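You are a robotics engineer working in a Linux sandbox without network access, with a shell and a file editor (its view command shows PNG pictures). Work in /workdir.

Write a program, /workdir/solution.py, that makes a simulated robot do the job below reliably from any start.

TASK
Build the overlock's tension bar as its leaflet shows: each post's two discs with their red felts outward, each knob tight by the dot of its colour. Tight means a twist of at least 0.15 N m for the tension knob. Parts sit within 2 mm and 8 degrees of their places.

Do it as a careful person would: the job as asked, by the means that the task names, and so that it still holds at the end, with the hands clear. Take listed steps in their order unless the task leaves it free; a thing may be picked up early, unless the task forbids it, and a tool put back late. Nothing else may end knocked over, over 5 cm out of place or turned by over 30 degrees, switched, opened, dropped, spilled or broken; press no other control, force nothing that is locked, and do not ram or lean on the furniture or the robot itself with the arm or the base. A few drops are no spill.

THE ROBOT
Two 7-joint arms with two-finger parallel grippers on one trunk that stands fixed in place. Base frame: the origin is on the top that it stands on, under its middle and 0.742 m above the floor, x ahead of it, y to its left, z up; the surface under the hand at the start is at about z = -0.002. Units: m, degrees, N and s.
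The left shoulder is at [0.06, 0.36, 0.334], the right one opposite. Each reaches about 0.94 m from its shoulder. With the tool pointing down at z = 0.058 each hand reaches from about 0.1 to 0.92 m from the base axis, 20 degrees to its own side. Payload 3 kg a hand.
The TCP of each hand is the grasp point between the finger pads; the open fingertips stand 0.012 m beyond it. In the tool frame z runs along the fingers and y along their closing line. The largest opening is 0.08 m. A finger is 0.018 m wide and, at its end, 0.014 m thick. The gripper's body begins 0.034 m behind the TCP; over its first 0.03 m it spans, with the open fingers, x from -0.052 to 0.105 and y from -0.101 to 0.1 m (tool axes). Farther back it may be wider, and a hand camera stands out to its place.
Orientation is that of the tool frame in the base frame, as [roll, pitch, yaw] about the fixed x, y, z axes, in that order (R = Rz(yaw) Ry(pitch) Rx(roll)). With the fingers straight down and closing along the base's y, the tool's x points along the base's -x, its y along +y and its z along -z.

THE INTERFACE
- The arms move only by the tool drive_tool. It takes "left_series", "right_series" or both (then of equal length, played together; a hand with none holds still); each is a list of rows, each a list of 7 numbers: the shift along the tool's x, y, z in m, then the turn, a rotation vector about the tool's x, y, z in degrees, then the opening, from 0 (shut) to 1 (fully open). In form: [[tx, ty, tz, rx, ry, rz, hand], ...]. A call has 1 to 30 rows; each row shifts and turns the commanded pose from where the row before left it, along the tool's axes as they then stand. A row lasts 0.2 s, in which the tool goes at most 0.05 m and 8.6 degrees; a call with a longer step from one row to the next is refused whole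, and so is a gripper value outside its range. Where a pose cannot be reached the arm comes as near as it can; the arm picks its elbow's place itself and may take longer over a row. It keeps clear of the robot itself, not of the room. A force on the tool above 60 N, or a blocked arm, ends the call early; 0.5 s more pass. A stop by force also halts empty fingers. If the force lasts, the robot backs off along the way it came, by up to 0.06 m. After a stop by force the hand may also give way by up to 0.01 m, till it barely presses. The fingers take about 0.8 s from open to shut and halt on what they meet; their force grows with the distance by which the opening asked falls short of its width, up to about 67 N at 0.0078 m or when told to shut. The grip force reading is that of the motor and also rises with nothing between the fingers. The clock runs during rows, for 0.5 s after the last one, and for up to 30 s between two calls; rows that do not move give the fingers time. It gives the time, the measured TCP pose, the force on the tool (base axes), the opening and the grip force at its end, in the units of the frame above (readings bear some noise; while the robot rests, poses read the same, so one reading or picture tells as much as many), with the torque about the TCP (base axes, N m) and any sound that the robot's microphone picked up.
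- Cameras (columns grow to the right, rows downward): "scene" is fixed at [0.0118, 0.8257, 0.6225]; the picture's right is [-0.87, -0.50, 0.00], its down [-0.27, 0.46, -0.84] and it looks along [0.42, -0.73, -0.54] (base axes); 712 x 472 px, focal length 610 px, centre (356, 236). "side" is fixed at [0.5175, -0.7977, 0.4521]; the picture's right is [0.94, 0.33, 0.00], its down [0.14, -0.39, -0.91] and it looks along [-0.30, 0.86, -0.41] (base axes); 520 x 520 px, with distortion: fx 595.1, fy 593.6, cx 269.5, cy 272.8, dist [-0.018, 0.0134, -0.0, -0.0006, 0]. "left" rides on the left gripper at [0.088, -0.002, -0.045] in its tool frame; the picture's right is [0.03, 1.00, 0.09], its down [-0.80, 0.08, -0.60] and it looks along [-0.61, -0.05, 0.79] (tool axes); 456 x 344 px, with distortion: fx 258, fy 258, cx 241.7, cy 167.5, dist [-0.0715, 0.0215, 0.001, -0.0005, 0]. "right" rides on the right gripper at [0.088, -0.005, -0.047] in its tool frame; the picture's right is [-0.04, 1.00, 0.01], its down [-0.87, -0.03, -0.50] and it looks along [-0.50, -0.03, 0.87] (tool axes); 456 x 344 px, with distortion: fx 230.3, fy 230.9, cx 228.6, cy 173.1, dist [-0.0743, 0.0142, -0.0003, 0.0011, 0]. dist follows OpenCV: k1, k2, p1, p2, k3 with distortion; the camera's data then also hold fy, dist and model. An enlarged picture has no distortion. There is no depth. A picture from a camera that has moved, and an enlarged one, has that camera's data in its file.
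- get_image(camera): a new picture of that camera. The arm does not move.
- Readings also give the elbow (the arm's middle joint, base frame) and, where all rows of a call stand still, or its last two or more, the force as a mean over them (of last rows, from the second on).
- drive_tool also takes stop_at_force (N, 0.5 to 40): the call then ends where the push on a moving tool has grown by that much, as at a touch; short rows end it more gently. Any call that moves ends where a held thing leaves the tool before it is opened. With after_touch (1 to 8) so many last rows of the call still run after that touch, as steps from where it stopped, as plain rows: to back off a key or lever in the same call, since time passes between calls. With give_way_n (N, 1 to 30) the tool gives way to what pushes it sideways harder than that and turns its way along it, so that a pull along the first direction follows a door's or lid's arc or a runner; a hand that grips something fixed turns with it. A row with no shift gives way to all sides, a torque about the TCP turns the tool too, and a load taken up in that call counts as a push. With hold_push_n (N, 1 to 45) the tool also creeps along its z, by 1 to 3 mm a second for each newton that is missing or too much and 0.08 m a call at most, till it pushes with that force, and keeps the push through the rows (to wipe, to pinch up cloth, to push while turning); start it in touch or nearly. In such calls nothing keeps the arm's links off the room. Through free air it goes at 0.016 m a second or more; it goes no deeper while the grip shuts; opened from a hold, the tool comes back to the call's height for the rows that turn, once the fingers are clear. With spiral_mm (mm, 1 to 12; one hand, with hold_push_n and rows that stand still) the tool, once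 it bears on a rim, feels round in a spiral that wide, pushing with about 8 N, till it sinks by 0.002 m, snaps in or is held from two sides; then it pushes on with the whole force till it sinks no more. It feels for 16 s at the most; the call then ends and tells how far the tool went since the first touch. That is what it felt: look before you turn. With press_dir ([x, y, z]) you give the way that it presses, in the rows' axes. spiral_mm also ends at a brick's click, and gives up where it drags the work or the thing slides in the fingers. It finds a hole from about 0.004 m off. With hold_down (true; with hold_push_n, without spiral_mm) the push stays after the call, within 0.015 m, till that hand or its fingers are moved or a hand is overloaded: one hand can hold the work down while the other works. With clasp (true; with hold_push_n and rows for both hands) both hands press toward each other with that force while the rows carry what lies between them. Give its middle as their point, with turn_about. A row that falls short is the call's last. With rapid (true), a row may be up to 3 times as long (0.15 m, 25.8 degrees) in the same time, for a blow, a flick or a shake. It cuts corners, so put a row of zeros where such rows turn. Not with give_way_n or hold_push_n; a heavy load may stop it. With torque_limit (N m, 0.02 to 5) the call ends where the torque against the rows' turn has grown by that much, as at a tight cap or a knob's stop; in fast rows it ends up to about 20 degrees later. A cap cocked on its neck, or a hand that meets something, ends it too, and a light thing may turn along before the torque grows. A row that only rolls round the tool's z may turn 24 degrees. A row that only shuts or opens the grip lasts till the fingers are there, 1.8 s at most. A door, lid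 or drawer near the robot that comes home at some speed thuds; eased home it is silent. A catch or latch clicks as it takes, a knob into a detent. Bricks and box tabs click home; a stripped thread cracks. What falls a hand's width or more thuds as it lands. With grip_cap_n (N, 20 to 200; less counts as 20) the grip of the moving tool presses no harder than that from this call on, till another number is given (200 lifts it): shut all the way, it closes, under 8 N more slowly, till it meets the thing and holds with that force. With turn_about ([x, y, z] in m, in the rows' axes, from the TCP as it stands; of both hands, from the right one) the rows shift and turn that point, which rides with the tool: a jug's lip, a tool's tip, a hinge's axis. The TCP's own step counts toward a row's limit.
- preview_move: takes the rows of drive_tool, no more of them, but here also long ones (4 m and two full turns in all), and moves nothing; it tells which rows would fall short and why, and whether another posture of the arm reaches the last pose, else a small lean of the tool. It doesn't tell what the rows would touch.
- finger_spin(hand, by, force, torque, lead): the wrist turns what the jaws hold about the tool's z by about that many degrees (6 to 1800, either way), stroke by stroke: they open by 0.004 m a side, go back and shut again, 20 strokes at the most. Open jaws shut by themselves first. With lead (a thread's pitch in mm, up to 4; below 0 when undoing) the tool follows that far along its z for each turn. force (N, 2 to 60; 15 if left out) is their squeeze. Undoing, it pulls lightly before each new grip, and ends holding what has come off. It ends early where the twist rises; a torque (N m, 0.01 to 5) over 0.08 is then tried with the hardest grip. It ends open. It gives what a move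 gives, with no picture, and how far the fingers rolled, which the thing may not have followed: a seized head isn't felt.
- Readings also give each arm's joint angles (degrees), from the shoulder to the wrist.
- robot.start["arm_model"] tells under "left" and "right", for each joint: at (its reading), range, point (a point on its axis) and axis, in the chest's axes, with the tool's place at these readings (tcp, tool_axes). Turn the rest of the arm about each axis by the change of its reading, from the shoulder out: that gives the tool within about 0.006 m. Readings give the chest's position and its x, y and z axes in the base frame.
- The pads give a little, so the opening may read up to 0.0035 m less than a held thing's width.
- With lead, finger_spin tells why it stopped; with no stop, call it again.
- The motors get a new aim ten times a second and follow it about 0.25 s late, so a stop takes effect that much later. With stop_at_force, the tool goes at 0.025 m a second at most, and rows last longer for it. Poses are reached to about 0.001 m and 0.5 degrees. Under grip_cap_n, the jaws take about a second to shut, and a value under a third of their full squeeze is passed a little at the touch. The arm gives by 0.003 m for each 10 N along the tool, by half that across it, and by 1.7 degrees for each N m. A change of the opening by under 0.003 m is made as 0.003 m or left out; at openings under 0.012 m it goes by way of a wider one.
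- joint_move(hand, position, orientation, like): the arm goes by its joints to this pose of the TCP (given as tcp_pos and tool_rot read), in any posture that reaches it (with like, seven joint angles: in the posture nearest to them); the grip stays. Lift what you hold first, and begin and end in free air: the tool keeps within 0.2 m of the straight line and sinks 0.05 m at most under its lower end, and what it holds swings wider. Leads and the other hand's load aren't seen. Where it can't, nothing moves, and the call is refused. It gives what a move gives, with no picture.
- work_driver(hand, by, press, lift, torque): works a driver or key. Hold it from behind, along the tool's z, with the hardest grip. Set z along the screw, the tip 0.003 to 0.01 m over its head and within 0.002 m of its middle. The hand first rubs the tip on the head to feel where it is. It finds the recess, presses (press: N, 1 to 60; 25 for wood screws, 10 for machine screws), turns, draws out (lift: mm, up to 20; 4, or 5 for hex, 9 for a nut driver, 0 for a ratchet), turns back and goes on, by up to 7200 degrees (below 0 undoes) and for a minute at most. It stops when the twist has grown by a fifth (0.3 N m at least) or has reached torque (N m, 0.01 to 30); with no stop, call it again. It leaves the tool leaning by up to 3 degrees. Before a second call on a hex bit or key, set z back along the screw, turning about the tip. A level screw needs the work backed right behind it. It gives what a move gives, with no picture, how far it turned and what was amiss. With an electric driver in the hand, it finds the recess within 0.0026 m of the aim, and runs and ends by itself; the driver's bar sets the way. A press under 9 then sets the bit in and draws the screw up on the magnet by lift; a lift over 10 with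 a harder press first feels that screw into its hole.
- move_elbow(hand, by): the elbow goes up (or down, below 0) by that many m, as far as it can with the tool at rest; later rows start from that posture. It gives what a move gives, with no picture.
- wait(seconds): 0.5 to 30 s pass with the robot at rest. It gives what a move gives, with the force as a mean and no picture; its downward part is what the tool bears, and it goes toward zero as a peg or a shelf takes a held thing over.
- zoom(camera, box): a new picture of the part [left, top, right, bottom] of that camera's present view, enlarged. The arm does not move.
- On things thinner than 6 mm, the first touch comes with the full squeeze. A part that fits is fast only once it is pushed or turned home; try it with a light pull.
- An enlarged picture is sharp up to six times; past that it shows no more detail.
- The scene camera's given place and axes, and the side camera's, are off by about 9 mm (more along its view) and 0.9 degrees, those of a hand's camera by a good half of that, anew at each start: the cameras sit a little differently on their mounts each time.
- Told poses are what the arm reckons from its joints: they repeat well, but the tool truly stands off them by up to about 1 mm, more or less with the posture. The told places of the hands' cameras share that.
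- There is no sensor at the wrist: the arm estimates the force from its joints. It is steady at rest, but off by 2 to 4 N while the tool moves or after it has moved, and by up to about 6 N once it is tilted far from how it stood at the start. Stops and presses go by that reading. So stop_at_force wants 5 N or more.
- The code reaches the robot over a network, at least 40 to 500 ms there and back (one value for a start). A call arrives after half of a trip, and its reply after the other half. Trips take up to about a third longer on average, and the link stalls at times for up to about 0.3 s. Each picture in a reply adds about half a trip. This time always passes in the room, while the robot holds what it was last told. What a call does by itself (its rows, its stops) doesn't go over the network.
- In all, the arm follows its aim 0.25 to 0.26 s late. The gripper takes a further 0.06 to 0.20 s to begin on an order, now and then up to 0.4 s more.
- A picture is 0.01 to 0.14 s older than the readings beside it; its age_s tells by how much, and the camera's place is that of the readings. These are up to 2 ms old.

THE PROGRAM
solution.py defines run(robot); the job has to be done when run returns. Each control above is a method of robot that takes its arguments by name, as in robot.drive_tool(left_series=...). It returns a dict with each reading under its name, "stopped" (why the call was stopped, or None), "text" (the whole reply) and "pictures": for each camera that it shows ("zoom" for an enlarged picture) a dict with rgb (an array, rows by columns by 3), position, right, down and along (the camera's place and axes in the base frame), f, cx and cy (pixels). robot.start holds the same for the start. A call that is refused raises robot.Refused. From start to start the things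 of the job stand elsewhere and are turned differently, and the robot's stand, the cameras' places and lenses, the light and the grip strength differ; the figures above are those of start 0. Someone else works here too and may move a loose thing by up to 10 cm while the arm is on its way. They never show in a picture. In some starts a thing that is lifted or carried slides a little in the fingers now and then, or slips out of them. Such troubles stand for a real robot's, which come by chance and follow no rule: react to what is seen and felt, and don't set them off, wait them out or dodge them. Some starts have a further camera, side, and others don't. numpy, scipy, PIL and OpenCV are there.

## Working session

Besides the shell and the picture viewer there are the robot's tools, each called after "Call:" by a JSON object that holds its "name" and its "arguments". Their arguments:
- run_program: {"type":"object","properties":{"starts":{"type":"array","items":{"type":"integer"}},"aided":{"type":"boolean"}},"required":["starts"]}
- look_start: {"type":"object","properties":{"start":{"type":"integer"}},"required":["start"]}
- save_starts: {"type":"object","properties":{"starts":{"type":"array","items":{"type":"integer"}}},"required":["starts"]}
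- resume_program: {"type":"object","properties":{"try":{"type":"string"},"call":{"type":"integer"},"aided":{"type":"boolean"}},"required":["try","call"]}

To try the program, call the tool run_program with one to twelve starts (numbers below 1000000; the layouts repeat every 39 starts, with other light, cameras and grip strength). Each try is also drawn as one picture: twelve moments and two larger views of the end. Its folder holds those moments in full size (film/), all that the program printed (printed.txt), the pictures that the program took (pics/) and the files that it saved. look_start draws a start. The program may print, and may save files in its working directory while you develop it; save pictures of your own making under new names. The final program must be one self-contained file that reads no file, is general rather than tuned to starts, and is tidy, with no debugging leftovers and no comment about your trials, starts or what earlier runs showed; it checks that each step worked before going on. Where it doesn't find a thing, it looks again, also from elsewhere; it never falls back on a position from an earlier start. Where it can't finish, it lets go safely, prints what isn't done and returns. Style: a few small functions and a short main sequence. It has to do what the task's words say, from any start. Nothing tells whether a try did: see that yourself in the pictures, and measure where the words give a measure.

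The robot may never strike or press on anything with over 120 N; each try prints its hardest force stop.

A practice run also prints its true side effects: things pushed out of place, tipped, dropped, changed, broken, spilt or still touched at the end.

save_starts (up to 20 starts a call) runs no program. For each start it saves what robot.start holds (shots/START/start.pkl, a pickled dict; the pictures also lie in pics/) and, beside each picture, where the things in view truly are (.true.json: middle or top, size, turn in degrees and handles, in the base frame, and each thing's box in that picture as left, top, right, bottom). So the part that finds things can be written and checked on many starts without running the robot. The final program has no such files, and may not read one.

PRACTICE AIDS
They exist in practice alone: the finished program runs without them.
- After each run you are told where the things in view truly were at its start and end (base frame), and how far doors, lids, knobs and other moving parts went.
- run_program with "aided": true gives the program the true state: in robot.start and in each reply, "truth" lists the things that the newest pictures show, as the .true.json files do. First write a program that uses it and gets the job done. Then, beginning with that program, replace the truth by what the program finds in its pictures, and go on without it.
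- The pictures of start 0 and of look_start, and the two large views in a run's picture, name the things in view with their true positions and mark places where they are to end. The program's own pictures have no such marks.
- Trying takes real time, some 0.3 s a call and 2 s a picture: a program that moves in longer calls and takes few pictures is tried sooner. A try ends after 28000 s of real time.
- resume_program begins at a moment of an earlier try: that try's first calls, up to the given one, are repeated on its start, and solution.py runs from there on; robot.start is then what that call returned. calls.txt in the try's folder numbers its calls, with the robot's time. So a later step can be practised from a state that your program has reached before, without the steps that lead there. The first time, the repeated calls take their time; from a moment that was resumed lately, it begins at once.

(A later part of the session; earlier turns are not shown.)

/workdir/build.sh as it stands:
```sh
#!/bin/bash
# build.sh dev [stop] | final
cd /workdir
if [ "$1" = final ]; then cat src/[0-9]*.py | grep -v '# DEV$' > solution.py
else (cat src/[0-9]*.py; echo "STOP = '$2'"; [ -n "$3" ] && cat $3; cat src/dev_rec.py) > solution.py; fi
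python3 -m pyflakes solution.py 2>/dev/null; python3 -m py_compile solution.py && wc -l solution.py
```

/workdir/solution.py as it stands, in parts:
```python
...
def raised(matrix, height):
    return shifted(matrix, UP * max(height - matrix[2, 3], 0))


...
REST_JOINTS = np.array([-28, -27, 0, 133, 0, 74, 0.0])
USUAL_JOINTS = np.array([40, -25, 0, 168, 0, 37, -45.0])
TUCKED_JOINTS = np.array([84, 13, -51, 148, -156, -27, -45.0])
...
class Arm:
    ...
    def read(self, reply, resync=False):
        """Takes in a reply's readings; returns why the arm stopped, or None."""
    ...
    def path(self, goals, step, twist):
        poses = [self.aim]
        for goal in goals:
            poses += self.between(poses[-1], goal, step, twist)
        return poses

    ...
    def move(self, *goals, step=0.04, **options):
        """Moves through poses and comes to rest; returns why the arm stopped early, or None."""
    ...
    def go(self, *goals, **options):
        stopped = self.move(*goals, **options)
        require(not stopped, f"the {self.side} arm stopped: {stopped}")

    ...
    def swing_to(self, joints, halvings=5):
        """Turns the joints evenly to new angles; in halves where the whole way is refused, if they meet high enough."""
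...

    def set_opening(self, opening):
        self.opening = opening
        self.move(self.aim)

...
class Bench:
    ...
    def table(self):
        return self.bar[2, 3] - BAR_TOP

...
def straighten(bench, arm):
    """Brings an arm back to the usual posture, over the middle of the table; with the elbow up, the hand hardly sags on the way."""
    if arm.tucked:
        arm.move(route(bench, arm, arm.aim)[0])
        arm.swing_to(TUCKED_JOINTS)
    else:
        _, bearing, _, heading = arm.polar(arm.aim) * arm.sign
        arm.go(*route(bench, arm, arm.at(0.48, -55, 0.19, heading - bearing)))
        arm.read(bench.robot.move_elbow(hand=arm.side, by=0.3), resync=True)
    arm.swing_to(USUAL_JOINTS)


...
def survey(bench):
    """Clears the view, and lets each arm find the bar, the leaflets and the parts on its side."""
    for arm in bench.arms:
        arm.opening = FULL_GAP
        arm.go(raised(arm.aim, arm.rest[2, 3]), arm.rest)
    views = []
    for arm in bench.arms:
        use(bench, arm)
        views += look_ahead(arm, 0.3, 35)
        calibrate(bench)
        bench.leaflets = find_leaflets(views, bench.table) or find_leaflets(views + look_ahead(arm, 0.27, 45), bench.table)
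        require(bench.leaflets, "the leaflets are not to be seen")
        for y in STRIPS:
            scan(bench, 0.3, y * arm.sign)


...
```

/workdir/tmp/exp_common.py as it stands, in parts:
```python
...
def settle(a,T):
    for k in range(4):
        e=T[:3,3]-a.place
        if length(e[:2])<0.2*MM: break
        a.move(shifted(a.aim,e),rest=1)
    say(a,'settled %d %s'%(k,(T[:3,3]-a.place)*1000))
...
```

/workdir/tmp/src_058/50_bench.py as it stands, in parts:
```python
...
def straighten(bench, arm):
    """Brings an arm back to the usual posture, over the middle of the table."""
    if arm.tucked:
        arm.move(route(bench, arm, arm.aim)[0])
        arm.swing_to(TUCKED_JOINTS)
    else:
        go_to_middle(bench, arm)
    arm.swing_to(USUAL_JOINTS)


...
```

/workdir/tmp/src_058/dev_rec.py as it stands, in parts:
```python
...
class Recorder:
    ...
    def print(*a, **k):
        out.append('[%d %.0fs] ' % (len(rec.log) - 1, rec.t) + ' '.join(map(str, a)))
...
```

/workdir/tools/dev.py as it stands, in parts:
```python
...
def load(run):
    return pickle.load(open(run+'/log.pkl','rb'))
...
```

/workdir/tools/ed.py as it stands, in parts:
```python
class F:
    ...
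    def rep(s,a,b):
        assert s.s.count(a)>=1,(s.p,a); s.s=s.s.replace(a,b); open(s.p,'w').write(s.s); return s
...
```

```bash
cd /workdir && sed -n 1110,1500p solution.py
```

```text
def grasps(bench, part, shape, index):
    """The ways to take a part that is meant for a post: across its axis or, where it lies on its side, by its ends."""
    tilt = angle_between(part.axis, UP)
    rotations = [swing(UP, part.axis) @ hanging(heading, pitch) for heading in HEADINGS for pitch in (0, -10, -20, -25, -30) if tilt < 45]
    rotations += [hanging(bearing_of(part.axis) + back, pitch) for back in range(0, 360, 90 if tilt > 75 else 180) for pitch in PITCHES if tilt]
    post = pose(hanging(0), bench.on_post(index, POST_TOP))
    fitters = {arm: arm if part.shape is shape else bench.other(arm) for arm in bench.arms}
    costs = {arm: 1.5 * strain(fitter, post) + 15 * (fitter is bench.shunned) + 0.3 * (arm is not bench.arm) for arm, fitter in fitters.items()}
    options = []
    for arm, rotation in itertools.product(bench.arms, rotations):
        askew = angle_between(rotation[:, 2], -part.axis)
        askew = min(askew, 180 - askew + 30 * (part.shape is not SPRING))
        depth = 7 * MM if tilt > 60 else depth_for(part.shape) + askew * 0.09 * MM
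        tool = pose(rotation, part.place - rotation[:, 2] * depth)
        leaning = angle_between(rotation[:, 2], -UP) * (0.3 if arm.reach(tool) < NEAREST_REACH else 0.05)
        slant = np.interp(askew, [0, 10, 20, 54, 66, 90], [0, 1, 4.5, 8, 14, 19])
        blind = 3 * bench.hides(part.place, arm, shifted(tool, UP * 0.03))
        options.append((arm, tool, costs[arm] + leaning + blind + slant))
    return options


def pinpoint(bench, part, views):
    """Takes another view of a loose part and refines its pose; if it doesn't lie as it did, notes what is there instead."""
    if bench.hides(part.place, bench.arm, bench.arm.pose):
        return
    views.append(bench.arm.look(part.place, 0.026))
    placed, score = catch(part.shape, part.pose, views[-1], [2, 2, 4, 8, 8, 8], 8 * MM, (0, -2, 2, -4, 4, -7, 7))
    kind = kind_of(views[-1], part.shape, placed)
    other = identify(views[-1], part.place) if score < 0.75 or not kind else None
    if other and (other.score > score + 0.1 or not kind):
        bench.parts[bench.parts.index(part)] = other
        raise Trouble("it lies differently")
    if score < part.shape.least or not kind:
        bench.parts.remove(part)
        scan(bench, 0.3, part.place[1], 0.15)
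        raise Trouble("it is no longer where it was")
    part.pose = fit(part.shape, placed, views, [2, 2, 2, 5, 5, 5], reaches=COARSE_TO_FINE[1:])[0]
    part.kind = part.kind if part.kind.endswith(kind) else kind


def grip(bench, arm, part):
    """Shuts an arm's fingers on a part; the face toward the wrist counts as its upper one from then on."""
    require(apply(inverse(arm.pose), part.place)[2] - part.shape.half < 11 * MM, "something keeps the fingers from it")
    arm.set_opening(0)
    shape, held = part.shape, inverse(arm.pose) @ part.pose
    free, half_width = ([0, 1, 0], shape.half) if abs(held[1, 2]) > 0.7 else ([1, 0, 1], shape.radius)
    require(-5 * MM < arm.gap - 2 * half_width < 1.5 * MM, "the fingers did not close on it")
    held = pose(swing(held[:3, 2], held[:3, 2] * free) @ held[:3, :3], held[:3, 3] * [1, 0, 1])
    if held[2, 2] > 0:
        shape, held = SPRING if shape is SPRING else shape.flipped, held @ pose(turn([180, 0, 0]))
    bench.arm, bench.held, bench.gripped = arm, Part(shape, part.kind, held, part.score), held


def pick(bench, kind, shape, index):
    """Takes a loose part between the fingers and lifts it."""
    part = find(bench, kind, shape)
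    if bench.attempts(part.place) % 3 == 2:
        draw_out(bench, part)
        part = find(bench, kind, shape)
    opening = 2 * shape.radius + SLACK
    tool = approach(bench, grasps(bench, part, shape, index), opening, 0.03)
    arm, views, place, axis = bench.arm, [], part.place, part.axis

    def grasp():
        require(kind.endswith(part.kind), f"this is a {part.kind}")
        require(angle_between(axis, part.axis) < 12, "it lies differently")
        return pose(swing(axis, part.axis), part.place) @ shifted(tool, -place)

    arm.opening = opening
    if not arm.tucked:
        arm.go(*route(bench, arm, tool)[:-1])
        pinpoint(bench, part, views)
    arm.descend(shifted(grasp(), UP * 0.03))
    pinpoint(bench, part, views)
    arm.creep(grasp(), (0.014, 0))
    grip(bench, arm, part)
    bench.parts.remove(part)
    arm.go(shifted(arm.aim, UP * 0.03), step=0.006)
    inspect_held(bench)


def inspect_held(bench):
    """Measures anew how the part sits in the fingers, in the tool's frame; returns by how many degrees it has tipped."""
    arm, held, before = bench.arm, bench.held, bench.held.pose
    require(arm.gap > held.shape.radius, "it slipped out of the fingers")
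    view = arm.look(apply(arm.pose, held.place), 0.019)
    view.tool = pose()
    for tips in ([0], range(-72, 73, 12)):
        fits = [catch(held.shape, nudged(bench.gripped, [0, 0, 0, 0, tip, 0]), view, [0.8, 0.2, 1.5, 2, 6, 2], 7 * MM) for tip in tips]
        placed, score = max(fits, key=lambda found: found[1] - 0.045 * np.sqrt(angle_between(found[0][:3, 2], before[:3, 2])))
        if score > held.shape.least + 0.14:
            break
    require(score > 0.45, "it is not to be seen in the fingers")
    held.pose = placed
    if length((placed - bench.gripped)[:3, 3]) > 2 * MM or angle_between(placed[:3, 2], bench.gripped[:3, 2]) > 5:
        bench.gripped = pose(placed[:3, :3], placed[:3, 3] * [1, 0, 1])
    return angle_between(before[:3, 2], placed[:3, 2])


def set_down(bench):
    """Puts the held part on a bare, open place, so nearly upright that it settles on its end."""
    arm, held = bench.arm, bench.held
    use(bench, arm)
    arm.go(*route(bench, arm, lookout(arm, 0.3, 0)))
    places, unrest = bare_places(arm.overview(), bench.table)
    room = length((places[:, None] - bench.obstacles(arm))[..., :2]).min(1)
    costs = 20 * unrest + np.interp(room, [0, 0.04, 0.08], [50, 5, 0]) + [3 * strain(arm, pose(hanging(0), place)) for place in places]
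    opening, options = 2 * held.shape.radius + SLACK, []
    for index, heading, pitch in itertools.product(np.argsort(costs)[:6], HEADINGS[::2], PITCHES):
        axis, offset = (hanging(heading, pitch) @ held.pose[:3, 2:]).T
        tool = pose(hanging(heading, pitch), places[index] + UP * (held.shape.half * axis[2] + held.shape.radius * length(axis[:2])) - offset)
        slant = np.interp(angle_between(axis, UP), [0, 30, 50, 90], [0, 6, 18, 22])
        options.append((arm, tool, costs[index] - costs.min() + slant + 50 * (arm.reach(tool) < NEAREST_REACH)))
    tool = approach(bench, options, opening, 0.03)
    arm.descend(*route(bench, arm, shifted(tool, UP * 0.03)))
    arm.creep(tool, (0.014, 0))
    bench.parts.append(Part(held.shape, held.kind, pose(place=apply(arm.pose, held.place)), held.score))
    bench.held = None
    arm.set_opening(opening)
    arm.go(shifted(arm.aim, UP * 0.03), step=0.01)


def turn_over(bench):
    """Passes the held part to the other hand, which takes it from its other face."""
    giver, taker, held = bench.arm, bench.other(bench.arm), bench.held
    opening = 2 * held.shape.radius + 12 * MM
    use(bench, giver)
    straighten(bench, giver)
    taker.set_opening(opening)
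    try:
        for arm, joints in zip((giver, taker), FACING_JOINTS):
            arm.swing_to(joints)
        inspect_held(bench)
        placed = giver.pose @ held.pose
        along, across = placed[:3, 2], unit(np.cross(placed[:3, 2], giver.pose[:3, 1]))
        across *= np.sign(across @ taker.pose[:3, 1])
        tool = pose(np.transpose([np.cross(across, along), across, along]), placed[:3, 3] - along * depth_for(held.shape))
        require(length(turn_of(inverse(taker.pose) @ tool)) < 45, "it sits too far askew to be passed on")
        taker.go(shifted(tool, along * -0.035), step=0.01)
        taker.go(shifted(tool, taker.aim[:3, 3] - taker.place), step=0.005, stop_at_force=10)
        grip(bench, taker, Part(held.shape, held.kind, placed, held.score))
    finally:
        bench.other(bench.arm).set_opening(opening)
        for arm, joints in ((bench.other(bench.arm), REST_JOINTS), (bench.arm, USUAL_JOINTS)):
            arm.move(arm.aim @ pose(place=UP * -0.05), step=0.01)
            arm.swing_to(joints)
    inspect_held(bench)


def refit_bar(bench, index):
    """Measures the bar anew about one post; if it is not where it was, finds it again and gives up this attempt."""
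    near = [i for i in range(4) if abs(i - index) < 2]
    views = [bench.arm.look(apply(bench.bar, (DOTS[i] + POSTS[i]) / 2), 0.032) for i in near]
    views.append(bench.arm.look(bench.on_post(index, POST_TOP), 0.014))
    spread = [4, 4, 0.5, 0.15, 0.15, 2]
    guesses = [bench.bar] + [catch(bench.bar_shape, bench.bar, view, [4, 4, 0.01, 0.01, 0.01, 2], 10 * MM, (0,))[0] for view in views]
    placed, score = best(fit(bench.bar_shape, guess, views, spread, reaches=COARSE_TO_FINE) for guess in guesses)
    if score < 0.5 or abs(placed[2, 3] - bench.bar[2, 3]) > 3.5 * MM:
        untuck(bench, bench.arm)
        bench.bar = bench.home = levelled(seek_bar(bench)[0])
        raise Trouble("the bar is no longer where it was")
    bench.bar = levelled(placed @ pose(place=POSTS[index])) @ pose(place=-POSTS[index])


def seat_of(bench, shape, index):
    """The height above the bar at which the next part's middle comes to rest on a post."""
    return shape.half + (POST_TOP - 0.7 * MM if shape is KNOB else bench.bar_shape.stacks[index])


def slide_on(bench, mouth, depth):
    """Lines the tool up over the pose in which the held part meets a post's end, and lowers it; returns whether the part went on.
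    A knob goes only as far as the thread, and a folded arm is too stiff to press it there."""
    arm = bench.arm
    arm.creep(mouth, (2 * MM,))
    for _ in range(4):
        miss = (mouth[:3, 3] - arm.place) * [1, 1, 0]
        if length(miss) < 0.35 * MM:
            break
        arm.go(shifted(arm.aim, 0.7 * miss - UP * 0.2 * MM))
    lead_in = -0.5 * MM if bench.held.shape is KNOB and arm.joints[3] > 152 else 3 * MM
    arm.move(shifted(arm.aim, UP * (mouth[2, 3] - lead_in - arm.place[2])), step=1.5 * MM, stop_at_force=6)
    require(inspect_held(bench) < 6, "it caught on the post's end")
    if bench.held.shape is KNOB:
        return True
    arm.move(shifted(arm.aim, UP * (mouth[2, 3] - depth - arm.place[2])), step=0.004, stop_at_force=7)
    return arm.place[2] < mouth[2, 3] - 6 * MM


def thread(bench, index):
    """Lowers the held part over a post and lets go; where it lands on the post's end, it feels for it along the line of sight."""
    arm, held = bench.arm, bench.held
    opening, mouth, release = 2 * held.shape.radius + SLACK, POST_TOP + held.shape.half, seat_of(bench, held.shape, index) + DROP
    hover = mouth + (18 + 0.7 * angle_between(held.pose[:3, 2], -UP)) * MM
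    across = bearing_of(bench.bar[:, 1])
    options = [(arm, holding(held.pose, bench.on_post(index, release), across + twist), 1 - np.cos(np.radians(2 * twist))) for twist in HEADINGS]
    heading = arm.polar(approach(bench, options, opening, hover - release))[3]

    def at(height, ahead=0):
        return holding(held.pose, bench.on_post(index, height) + turn(UP * heading)[:, 0] * ahead * MM, heading)

    arm.go(*route(bench, arm, at(hover)))
    refit_bar(bench, index)
    inspect_held(bench)
    for ahead in (0, 0, -1.2, 1.2, -2.4, 2.4):
        arm.creep(at(mouth, ahead), (9 * MM, 5 * MM))
        inspect_held(bench)
        if slide_on(bench, at(mouth, ahead), mouth - release):
            break
        arm.go(raised(arm.aim, at(mouth + 4 * MM)[2, 3]), step=0.004)
    else:
        raise Trouble("it does not go over the post")
    arm.set_opening(opening)
    bench.held = None
    arm.go(raised(arm.aim, at(hover)[2, 3]), step=0.015)


def sight_on_post(bench, shape, index, height):
    """The part of this shape that is on a post at about this height, or None."""
    guess = pose(place=bench.on_post(index, height))
    view = bench.arm.look(guess[:3, 3], 0.022)
    placed, score = catch(shape, guess, view, [2, 2, 3, 3, 3, 1], 8 * MM)
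    kind = kind_of(view, shape, placed) or ("knob" if shape is KNOB and score > 0.8 else None)
    return Part(shape, kind, placed, score) if score > shape.least and kind else None


def withdraw(bench, cramped):
    """After a mishap: opens the fingers unless they still hold the part, and rises straight up.
    An arm that is cramped or far stretched then draws toward the middle of the table."""
    arm = bench.arm
    if bench.held and arm.gap < bench.held.shape.radius:
        bench.held = None
    if not bench.held:
        arm.set_opening(max(arm.opening, min(arm.gap + SLACK, FULL_GAP)))
    above = raised(arm.aim, np.interp(arm.polar(arm.aim)[0], [0.16, 0.22], [0.055, 0.1]) if arm.tucked else TRAVEL_HEIGHT)
    stopped = arm.move(above, step=0.01)
    if (cramped and not arm.tucked) or (arm.reach(above) > 0.72 and not stopped):
        arm.move(shifted(above, ([0.3, 0, 0] - arm.place) * [0.3, 0.3, 0]), step=0.01, stop_at_force=15)


def persist(bench, what, step, *arguments):
    """Tries a step until it works, getting clear after each mishap; a hard knock uses up much of its patience."""
    bench.tried, bench.shunned, patience = [], None, 24
    while patience > 0:
        try:
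            return step(bench, *arguments)
        except (Trouble, bench.robot.Refused) as trouble:
            print(f"{what}: {trouble}")
            patience -= 10 if "passed its limit" in str(trouble) else 1
            withdraw(bench, "out of reach" in str(trouble))
    raise Trouble(f"{what} failed again and again")


def hover_over(bench, index):
    """Brings an empty hand over a post, by choice that of an arm which is well stretched, and measures the bar there."""
    tools = [holding(KNOB_GRIP, bench.on_post(index, seat_of(bench, KNOB, index)), heading) for heading in HEADINGS]
    tool = approach(bench, [(arm, tool, 40 * max(0.52 - arm.reach(tool), 0)) for arm in bench.arms for tool in tools], KNOB_GAP, 0.035)
    bench.arm.opening = KNOB_GAP
    bench.arm.go(*route(bench, bench.arm, shifted(tool, UP * 0.035)))
    refit_bar(bench, index)


def confirm(bench, shape, index):
    """Whether the next part is to be seen in its place on a post; a knob that only perches on the post's end counts as loose."""
    seat = seat_of(bench, shape, index)
    part = sight_on_post(bench, shape, index, seat)
    bench.parts = [other for other in bench.parts if bench.is_loose(other.place)]
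    if part and shape is KNOB and length((part.place - bench.on_post(index, 0))[:2]) > 2 * MM:
        bench.parts.append(part)
        return False
    if part:
        bench.bar_shape.stacks[index] = seat + shape.half
    return bool(part)


def mount(bench, kind, shape, index):
    """Puts a part on a post with the right face up, and makes sure that it sits there."""
    foot = bench.on_post(index, 0)
    if not bench.held and bench.attempts(foot):
        hover_over(bench, index)
        if confirm(bench, shape, index):
            return
    if bench.held and not bench.shunned and bench.attempts(foot, bench.arm) > 2:
        bench.shunned = bench.arm
        set_down(bench)
    if not bench.held:
        pick(bench, kind, shape, index)
    if angle_between(bench.held.pose[:3, 2], -UP) > 38:
        set_down(bench)
        bench.tried = []
        raise Trouble("it had to be stood upright first")
    if bench.held.shape is not shape:
        turn_over(bench)
    thread(bench, index)
    require(confirm(bench, shape, index), "it does not sit on its post")


def draw_back(bench, index):
    """The loose bar creeps while a knob is turned; this draws it back by that knob."""
    arm, way = bench.arm, (apply(bench.home, FEET[index]) - bench.on_post(index, 0)) * [1, 1, 0]
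    if 6 * MM < length(way) < 35 * MM:
        arm.set_opening(2 * KNOB.radius - 2 * MM)
        arm.move(shifted(arm.aim, way), step=1.5 * MM, stop_at_force=12)


def follow_knob(bench, index):
    """Where a knob is on its post, or None; the loose bar may have gone along with it."""
    knob = sight_on_post(bench, KNOB, index, bench.bar_shape.stacks[index] - KNOB.half)
    if knob:
        offset = knob.place - bench.on_post(index, 0)
        bench.bar = shifted(bench.bar, offset * [1, 1, 0])
        bench.bar_shape.stacks[index] = offset[2] + KNOB.half
    return knob


def cinch(arm, knob):
    """Turns a knob a little with the hardest grip; returns the twist that leaves the wrist as the fingers open.
    The hand presses down, with a share of what its grip can bear, so that the loose bar doesn't turn along."""
    arm.creep(holding(KNOB_GRIP, knob.place, arm.polar(arm.pose)[3]), (0,))
    arm.set_opening(0)
    arm.roll([0] * 6 + [2] * 6, hold_push_n=max(0.3 * arm.squeeze, 1))
    loaded = arm.twist
    arm.set_opening(KNOB_GAP)
    return loaded - arm.twist


def tighten(bench, kind, index):
    """Screws a knob down until the twist is measured with a margin; one that has come off is put on again first."""
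    if bench.bar_shape.stacks[index] < POST_TOP:
        mount(bench, kind, KNOB, index)
    hover_over(bench, index)
    arm, knob = bench.arm, follow_knob(bench, index)
    if not knob:
        bench.bar_shape.stacks[index] = BOSS + 4 * FELT_UP.half + 2 * SPRING.half
        raise Trouble("it has come off")
    for turns in range(10):
        stopped = arm.creep(holding(KNOB_GRIP, knob.place, arm.polar(arm.pose)[3]), (0,) if turns else (0.022, 0))
        require(not stopped or arm.place[2] < knob.place[2] + 6 * MM, "something keeps the fingers from it")
        if turns:
            draw_back(bench, index)
        reply = bench.robot.finger_spin(hand=arm.side, by=720, lead=1.0, torque=TIGHT)
        arm.read(reply, resync=True)
        arm.set_opening(KNOB_GAP)
        knob = follow_knob(bench, index)
        require(knob, "it got away from the fingers")
        if reply["stopped"] and knob.place[2] < bench.on_post(index, 42.5 * MM)[2]:
            arm.roll([-8] * 8)
            if any(cinch(arm, knob) > TIGHT + margin for margin in TWIST_MARGINS):
                arm.go(shifted(arm.aim, UP * 0.035), step=0.01)
                return
    raise Trouble("it does not get tight")


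# ---------------------------------------------------------------- the job

SPRINGS = {"yellow": "black", "red": "black", "green": "white", "blue": "white"}


def leaflet_steps():
    """The leaflet's steps in their order: what each is, its function and its arguments."""
    for layer, shape in (("disc", DOME_UP), ("disc", FELT_UP), ("{spring} spring", SPRING), ("{colour} knob", KNOB)):
        for index, colour in enumerate(COLOURS):
            kind = layer.format(spring=SPRINGS[colour], colour=colour)
            which = {DOME_UP: "lower ", FELT_UP: "upper "}.get(shape, "")
            yield f"the {which}{kind} on the {colour} post", mount, kind, shape, index
            if shape is KNOB:
                yield f"tightening the {kind}", tighten, kind, index


def leave(bench):
    if bench.held:
        set_down(bench)
    use(bench, bench.arm)
    park(bench, bench.arm)


def run(robot):
    bench, steps = Bench(robot), list(leaflet_steps())
    try:
        survey(bench)
        for arm in bench.arms:
            with suppress(Trouble):
                slide_board(bench, arm.base)
        while steps:
            persist(bench, *steps[0])
            del steps[0]
    except (Trouble, robot.Refused) as trouble:
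        print(f"Giving up: {trouble}. Not done:", ", ".join(step[0] for step in steps))
    with suppress(Trouble, robot.Refused):
        if bench.leaflets:
            persist(bench, "getting clear", leave)
```

```bash
cd /workdir && ls runs/070_start2053 runs/070_start2047; cat runs/070_start2053/calls.txt | cut -c1-400; cat tools/tail.sh; cat tools/pics.py; cat tools/ends.py
```

```text
runs/070_start2047:
calls.txt
film
film.png
pics
printed.txt
solution.py

runs/070_start2053:
calls.txt
film
film.png
pics
printed.txt
solution.py
1 0.2 s get_image
2 0.3 s get_image
3 5.9 s drive_tool
4 8.1 s drive_tool
#!/bin/bash
# tail.sh RUN from to : the log without routine lines
awk -v a=$2 -v b=$3 '{n=substr($1,2)+0} n>=a && n<=b && !/creep [1-9]|settle|bar \[.*yaw|   down|   seen|stop:/ && !(/spot/ && / (0|180) \[/ && !/bonk/) && !(/held/ && p) {print} {if (/held/) p=1; else if (/gap|MOUNT/) p=0}' $1/out.txt | sed 's/ on bar.*//; s/  */ /g' | cut -c1-${4:-120}
import sys,glob,json; sys.path.insert(0,'/workdir/tools')
from dev import *
d=sys.argv[1]; fs=sorted(glob.glob(d+'/pics/*.png'),key=lambda f:int(f.split('/')[-1].split('_')[0]))
num=lambda f:int(f.split('/')[-1].split('_')[0])
sel=[]
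for a in sys.argv[2:]:
    if a.startswith('last'): sel+=fs[-int(a[4:]):]
    else: sel+=[f for f in fs if int(a.split('-')[0])<=num(f)<=int(a.split('-')[-1])]
ims=[]
for f in sel:
    j=json.load(open(f[:-3]+'json')); print(num(f),j['position'],j['along'])
    ims.append(bgr(cv2.resize(cv2.imread(f)[...,::-1],(400,300)),num(f)))
mont(ims,'/workdir/tmp/a.png',min(4,len(ims)))
import glob,json,sys
sys.path.insert(0,'/workdir/tools')
from dev import *
ims=[]
for d in sorted(glob.glob('runs/%s*'%sys.argv[1])):
    fs=sorted(glob.glob(d+'/pics/*zoom*.png'),key=lambda f:int(f.split('/')[-1].split('_')[0]))
    a=cv2.resize(cv2.imread(fs[-1]),(200,150))
    f=cv2.imread(d+'/film.png')[600:1000,18:620]
    hsv=cv2.cvtColor(f,cv2.COLOR_BGR2HSV)
    b=cv2.resize(f[100:310,150:430],(200,150),interpolation=cv2.INTER_AREA)
    ims.append(bgr(np.hstack([a,b])[...,::-1],d.split('start')[1]))
mont(ims,'tmp/a.png',4)
```

View /workdir/runs/070_start2047/film.png

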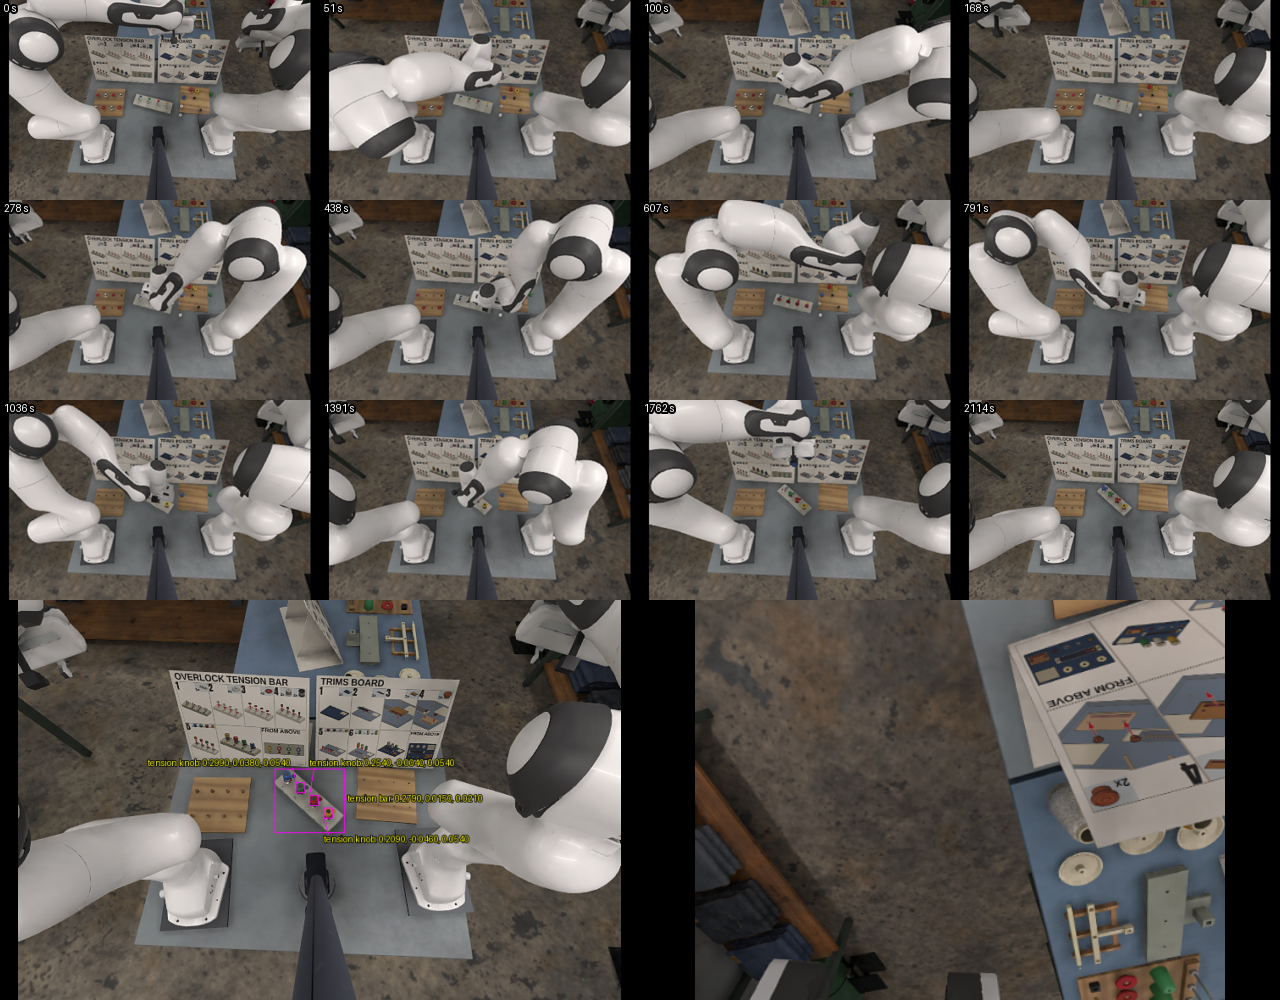

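Call:
{"name": "save_starts", "arguments": {"starts": [2053]}}

```text
shots/2053: start.pkl, pics/000_scene.true.json, pics/000_right.true.json, pics/000_left.true.json, pics/000_side.true.json
```

```bash
cd /workdir && cat > tmp/startj.py <<'E'
import glob,pickle,numpy as np
rows=[]
for f in glob.glob('shots/*/start.pkl'):
    s=pickle.load(open(f,'rb'))
    for side in('left','right'):
        j=np.array(s[side+'_joint angles'])
        rows.append((abs(np.sin(np.radians(j[1:3])).prod()),f.split('/')[1],side,j.tolist(),s[side+'_tcp_pos']))
rows.sort(reverse=True)
print(len(rows))
for r in rows[:14]: print(r)
print([r for r in rows if r[1]=='2053'])
E
python tmp/startj.py; cat src/dev_rec.py; grep -c DEV src/[0-9]*.py
```

```text
60
(np.float64(0.5249396335883086), '16', 'left', [-4.6, 37.4, 59.8, 96.0, -34.6, 67.2, 64.2], [0.5363, -0.0942, 0.2669])
(np.float64(0.4817892928247162), '2053', 'left', [-17.9, 31.0, 69.3, 106.2, -32.0, 65.5, 62.8], [0.515, -0.0505, 0.2879])
(np.float64(0.21361463984682225), '16', 'right', [4.5, -59.2, -14.4, 163.3, -12.7, 75.5, 0.3], [0.3119, -0.4146, 0.3393])
(np.float64(0.2043707662352426), '86', 'right', [4.7, -36.9, -19.9, 165.8, -15.3, 50.4, -1.5], [0.3692, -0.4315, 0.2427])
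(np.float64(0.15011396880182232), '5', 'left', [70.0, 13.8, -39.0, 119.1, 11.1, 50.7, 24.8], [0.545, 0.0517, 0.237])
(np.float64(0.052669058103583875), '78', 'left', [-10.7, -40.0, 4.7, 163.9, 3.7, 56.1, -9.3], [0.3714, 0.3939, 0.2758])
(np.float64(0.04595650830314535), '80', 'right', [37.8, 36.8, 4.4, 77.1, -2.9, 66.2, 42.4], [0.6095, 0.117, 0.2513])
(np.float64(0.038881210048038815), '13', 'right', [-0.4, -29.0, 4.6, 156.1, 2.9, 52.8, 2.0], [0.4223, -0.3335, 0.2771])
(np.float64(0.03040412249347752), '15', 'right', [26.6, 22.8, 4.5, 100.8, -2.1, 56.6, 31.8], [0.6215, -0.029, 0.2437])
(np.float64(0.029480359678902977), '5', 'right', [0.6, -25.0, 4.0, 152.4, 2.1, 52.6, 2.9], [0.4433, -0.3289, 0.2805])
(np.float64(0.026740112504779534), '7', 'left', [22.4, 16.2, 5.5, 105.1, -1.7, 58.8, 28.6], [0.6156, 0.0722, 0.279])
(np.float64(0.026404935643339275), '14', 'right', [-30.4, -30.3, 3.0, 160.6, 2.1, 49.7, -29.2], [0.367, -0.5201, 0.2559])
(np.float64(0.026245998323085468), '19', 'left', [39.9, 13.2, 6.6, 110.8, -1.8, 56.1, 47.3], [0.4793, -0.0759, 0.2705])
(np.float64(0.025732197831463976), '78', 'right', [33.5, 23.5, 3.7, 92.7, -1.7, 63.9, 37.6], [0.5981, 0.04, 0.2886])
[(np.float64(0.4817892928247162), '2053', 'left', [-17.9, 31.0, 69.3, 106.2, -32.0, 65.5, 62.8], [0.515, -0.0505, 0.2879]), (np.float64(0.0021152942669966693), '2053', 'right', [-22.5, -37.3, 0.2, 153.7, 0.1, 63.6, -22.4], [0.3774, -0.49, 0.3315])]


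import pickle as _pickle, time as _time, traceback as _tb
class Recorder:
    def __init__(s, robot):
        s._r = robot; s.start = robot.start; s.Refused = robot.Refused; s.log = [('start', {}, s._pack(robot.start), None)]; s.tag = None; s.kept = {}; s.truth = robot.start.get('truth'); s.t = 0
    def _pack(s, r):
        r = dict(r); r['pictures'] = {k: dict(v, rgb=cv2.imencode('.jpg', v['rgb'], [cv2.IMWRITE_JPEG_QUALITY, 96, cv2.IMWRITE_JPEG_SAMPLING_FACTOR, cv2.IMWRITE_JPEG_SAMPLING_FACTOR_444])[1].tobytes()) for k, v in r.get('pictures', {}).items()}
        return r
    def __getattr__(s, name):
        f = getattr(s._r, name)
        def call(**kw):
            try: r = f(**kw)
            except s._r.Refused as e:
                s.log.append((name, kw, {'refused': str(e)}, s.tag)); raise
            s.log.append((name, kw, s._pack(r), s.tag)); s.truth = r.get('truth'); s.t = r.get('t', s.t); s.last = r
            return r
        return call
    def keep(s, key, value): s.kept[key] = value
    def save(s):
        _pickle.dump(s.kept, open('kept.pkl', 'wb'))
        _pickle.dump(s.log, open('log.pkl', 'wb'))
def fmt(P): return '%s ax %s' % ((P[:3, 3] * 1000).round(2), np.degrees(np.arcsin(P[:2, 2])).round(1))
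def name(p): return {FELT_UP: 'felt', DOME_UP: 'dome', SPRING: 'spri', KNOB: 'knob'}.get(p.shape, 'bonk')
def extra(r): return " ".join(l for l in r["text"].split("\n") if not l.startswith(("left", "right", "chest", "truth", "t:")))[:300]
def check(bench, part):
    T = [t for t in bench.robot.truth or [] if 'centre' in t]
    if not T: return ''
    t = min(T, key=lambda t: length(t['centre'] - part.place)); d = (part.place - t['centre']) * 1000
    return 'TRUE %s %s %s' % (t['name'], t['tilt'], d.round(1)) if length(d[:2]) < 15 else 'TRUE none'
_run = run
def run(robot):
    np.set_printoptions(precision=4, suppress=True, linewidth=200)
    rec = Recorder(robot); t0 = _time.time()
    import builtins, io
    global print
    out = []
    def print(*a, **k):
        out.append('[%d %.0fs] ' % (len(rec.log) - 1, rec.t) + ' '.join(map(str, a)))
    try: _run(rec)
    except Exception: out.append(_tb.format_exc()); out.append('CRASH ' + out[-1].strip().split('\n')[-1])
    finally:
        rec.save(); open('out.txt', 'w').write('\n'.join(out) + '\n'); builtins.print('real %.0f s' % (_time.time() - t0), out[-1][:100] if out else '')
src/00_geom.py:0
src/10_arm.py:2
src/20_edges.py:0
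src/30_shapes.py:0
src/40_spots.py:0
src/50_bench.py:4
src/60_survey.py:6
src/70_work.py:18
src/80_main.py:3
```

```bash
cd /workdir && cat tools/ed.py && python - <<'E'
import sys; sys.path.insert(0,'tools')
from ed import *
F('10').rep('''    def set_opening(self, opening):''','''    def settle(self, joints):
        """Swings into a posture; with the elbow brought up first, the hand hardly sags on the way."""
        self.read(self.robot.move_elbow(hand=self.side, by=0.3), resync=True)
        self.swing_to(joints)

    def set_opening(self, opening):''')
F('50').rep('''    """Brings an arm back to the usual posture, over the middle of the table; with the elbow up, the hand hardly sags on the way."""''','''    """Brings an arm back to the usual posture, over the middle of the table."""''')
F('50').rep('''        arm.swing_to(TUCKED_JOINTS)
    else:
        _, bearing''','''        arm.swing_to(TUCKED_JOINTS)
        arm.swing_to(USUAL_JOINTS)
    else:
        _, bearing''')
F('50').rep('''        arm.read(bench.robot.move_elbow(hand=arm.side, by=0.3), resync=True)
    arm.swing_to(USUAL_JOINTS)''','''        arm.settle(USUAL_JOINTS)''')
F('60').rep('''        arm.go(raised(arm.aim, arm.rest[2, 3]), arm.rest)
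''','''        arm.move(raised(arm.aim, arm.rest[2, 3]), arm.rest)
        arm.settle(REST_JOINTS)
''')
E
./build.sh dev x; grep -n "DEV" src/*.py | cut -c1-260; grep -n -A12 "^def straighten" solution.py
```

```text
class F:
    def __init__(s,n):
        import glob; s.p=glob.glob('/workdir/src/'+n+'*')[0]; s.s=open(s.p).read()
    def rep(s,a,b):
        assert s.s.count(a)>=1,(s.p,a); s.s=s.s.replace(a,b); open(s.p,'w').write(s.s); return s
    def span(s,a,b,new):
        i=s.s.index(a); j=s.s.index(b,i+1) if b else len(s.s); s.s=s.s[:i]+new+s.s[j:]; open(s.p,'w').write(s.s); return s
1583 solution.py
src/10_arm.py:99:                print("   stop:", stopped[:150], self.place * 1000, self.joints)  # DEV
src/10_arm.py:117:            print("   creep %.0f" % (height * 1000), ((self.place - goal[:3, 3] - UP * height) * 1000).round(2))  # DEV
src/50_bench.py:129:        print("   elbow", arm.joints)  # DEV
src/50_bench.py:149:    print("   tucked", arm.side, arm.joints)  # DEV
src/50_bench.py:176:    print("   straighten", arm.side, arm.joints)  # DEV
src/50_bench.py:188:            print("  option", arm.side, "cost %.1f (best %.1f) reach %.2f lean %.0f room %.1f" % (costs[index], min(costs), arm.reach(tool), angle_between(tool[:3, 2], -UP), bench.clearance(tool, opening, obstacles[arm]) * 1000), arm.polar(
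src/60_survey.py:25:    print("  bar seen", arm.side, fmt(placed), "%.2f" % score)  # DEV
src/60_survey.py:62:    print("  fingers", fmt(inverse(tool) @ placed), "%.2f" % score)  # DEV
src/60_survey.py:84:    print("CAL", arm.side, (inverse(arm.mount) @ arm.camera)[:3, 3] * 1000, turn_of(inverse(arm.mount) @ arm.camera), fmt(views[0].pose @ seen), arm.white)  # DEV
src/60_survey.py:85:    bench.robot.keep(arm.side, (arm.camera, arm.white))  # DEV
src/60_survey.py:109:            print("    spot", part.kind, name(part), fmt(part.pose), "%.2f" % part.score, check(bench, part))  # DEV
src/60_survey.py:136:        print("LEAF", bench.leaflets)  # DEV
src/70_work.py:24:    print("DRAG", spot, way, (arm.place[2] - tool[2, 3]) * 1000, arm.joints)  # DEV
src/70_work.py:27:    print("DRAGGED", (arm.place[2] - bench.table) * 1000, bench.robot.last[arm.side + "_wrist_force"])  # DEV
src/70_work.py:93:    print("   seen", kind, fmt(placed), "%.2f" % score)  # DEV
src/70_work.py:96:        print("   other", other.kind, name(other), fmt(other.pose), "%.2f" % other.score, check(bench, other))  # DEV
src/70_work.py:111:    print("   gap %.1f" % (arm.gap * 1000), arm.joints)  # DEV
src/70_work.py:142:    print("   part", fmt(part.pose), check(bench, part))  # DEV
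src/70_work.py:161:    print("   held", fmt(placed), "%.2f" % score, "on bar", fmt(inverse(bench.bar) @ arm.pose @ placed))  # DEV
src/70_work.py:227:    print("   bar", (apply(placed, POSTS[index]) - apply(bench.bar, POSTS[index])) * 1000, fmt(placed), "yaw %.1f" % bearing_of(placed[:, 0]), "%.2f" % score)  # DEV
src/70_work.py:250:        print("   settle", ((arm.place - mouth[:3, 3]) * 1000).round(2))  # DEV
src/70_work.py:257:    print("   down", ((arm.place - mouth[:3, 3] + UP * depth) * 1000).round(2))  # DEV
src/70_work.py:281:        print("poke failed", ahead)  # DEV
src/70_work.py:296:    print("   on post", kind, fmt(inverse(bench.bar @ pose(place=FEET[index])) @ placed), "%.2f" % score)  # DEV
src/70_work.py:351:    print("MOUNT", kind, index, name(Part(shape, kind, None, 0)))  # DEV
src/70_work.py:376:        print("the bar is drawn back", way * 1000)  # DEV
src/70_work.py:398:    squeeze = arm.squeeze  # DEV
src/70_work.py:400:    print("   cinch", squeeze, "twist %.2f" % (loaded - arm.twist))  # DEV
src/70_work.py:406:    print("TIGHTEN", index)  # DEV
src/70_work.py:421:        print("   spin", arm.side, arm.place * 1000, arm.joints, extra(reply))  # DEV
src/80_main.py:30:        print("PARTS", len(bench.parts), *sorted("%s:%.2f" % (p.kind[:4], p.score) for p in bench.parts))  # DEV
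src/80_main.py:31:        if STOP == "survey": return  # DEV
src/80_main.py:43:    print("DONE" if not steps else "FAILED")  # DEV
836:def straighten(bench, arm):
837-    """Brings an arm back to the usual posture, over the middle of the table."""
838-    if arm.tucked:
839-        arm.move(route(bench, arm, arm.aim)[0])
840-        arm.swing_to(TUCKED_JOINTS)
841-        arm.swing_to(USUAL_JOINTS)
842-    else:
843-        _, bearing, _, heading = arm.polar(arm.aim) * arm.sign
844-        arm.go(*route(bench, arm, arm.at(0.48, -55, 0.19, heading - bearing)))
845-        arm.read(bench.robot.move_elbow(hand=arm.side, by=0.3), resync=True)
846-        print("   elbow", arm.joints)  # DEV
847-    arm.swing_to(USUAL_JOINTS)
848-Traceback (most recent call last):
  File "<stdin>", line 16, in <module>
  File "/workdir/tools/ed.py", line 5, in rep
    assert s.s.count(a)>=1,(s.p,a); s.s=s.s.replace(a,b); open(s.p,'w').write(s.s); return s
           ^^^^^^^^^^^^^^^
AssertionError: ('/workdir/src/50_bench.py', '        arm.read(bench.robot.move_elbow(hand=arm.side, by=0.3), resync=True)\n    arm.swing_to(USUAL_JOINTS)')
```

```bash
cd /workdir && python - <<'E'
import sys; sys.path.insert(0,'tools')
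from ed import *
F('50').rep('''        arm.read(bench.robot.move_elbow(hand=arm.side, by=0.3), resync=True)
        print("   elbow", arm.joints)  # DEV
    arm.swing_to(USUAL_JOINTS)''','''        arm.settle(USUAL_JOINTS)''')
F('60').rep('''        arm.go(raised(arm.aim, arm.rest[2, 3]), arm.rest)
''','''        arm.move(raised(arm.aim, arm.rest[2, 3]), arm.rest)
        arm.settle(REST_JOINTS)
''')
E
./build.sh dev x; grep -n -A12 "^def straighten" solution.py; grep -n -A8 "^def survey" solution.py
```

```text
1582 solution.py
836:def straighten(bench, arm):
837-    """Brings an arm back to the usual posture, over the middle of the table."""
838-    if arm.tucked:
839-        arm.move(route(bench, arm, arm.aim)[0])
840-        arm.swing_to(TUCKED_JOINTS)
841-        arm.swing_to(USUAL_JOINTS)
842-    else:
843-        _, bearing, _, heading = arm.polar(arm.aim) * arm.sign
844-        arm.go(*route(bench, arm, arm.at(0.48, -55, 0.19, heading - bearing)))
845-        arm.settle(USUAL_JOINTS)
846-
847-
848-def untuck(bench, arm):
1031:def survey(bench):
1032-    """Clears the view, and lets each arm find the bar, the leaflets and the parts on its side."""
1033-    for arm in bench.arms:
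1034-        arm.opening = FULL_GAP
1035-        arm.move(raised(arm.aim, arm.rest[2, 3]), arm.rest)
1036-        arm.settle(REST_JOINTS)
1037-    views = []
1038-    for arm in bench.arms:
1039-        use(bench, arm)
```

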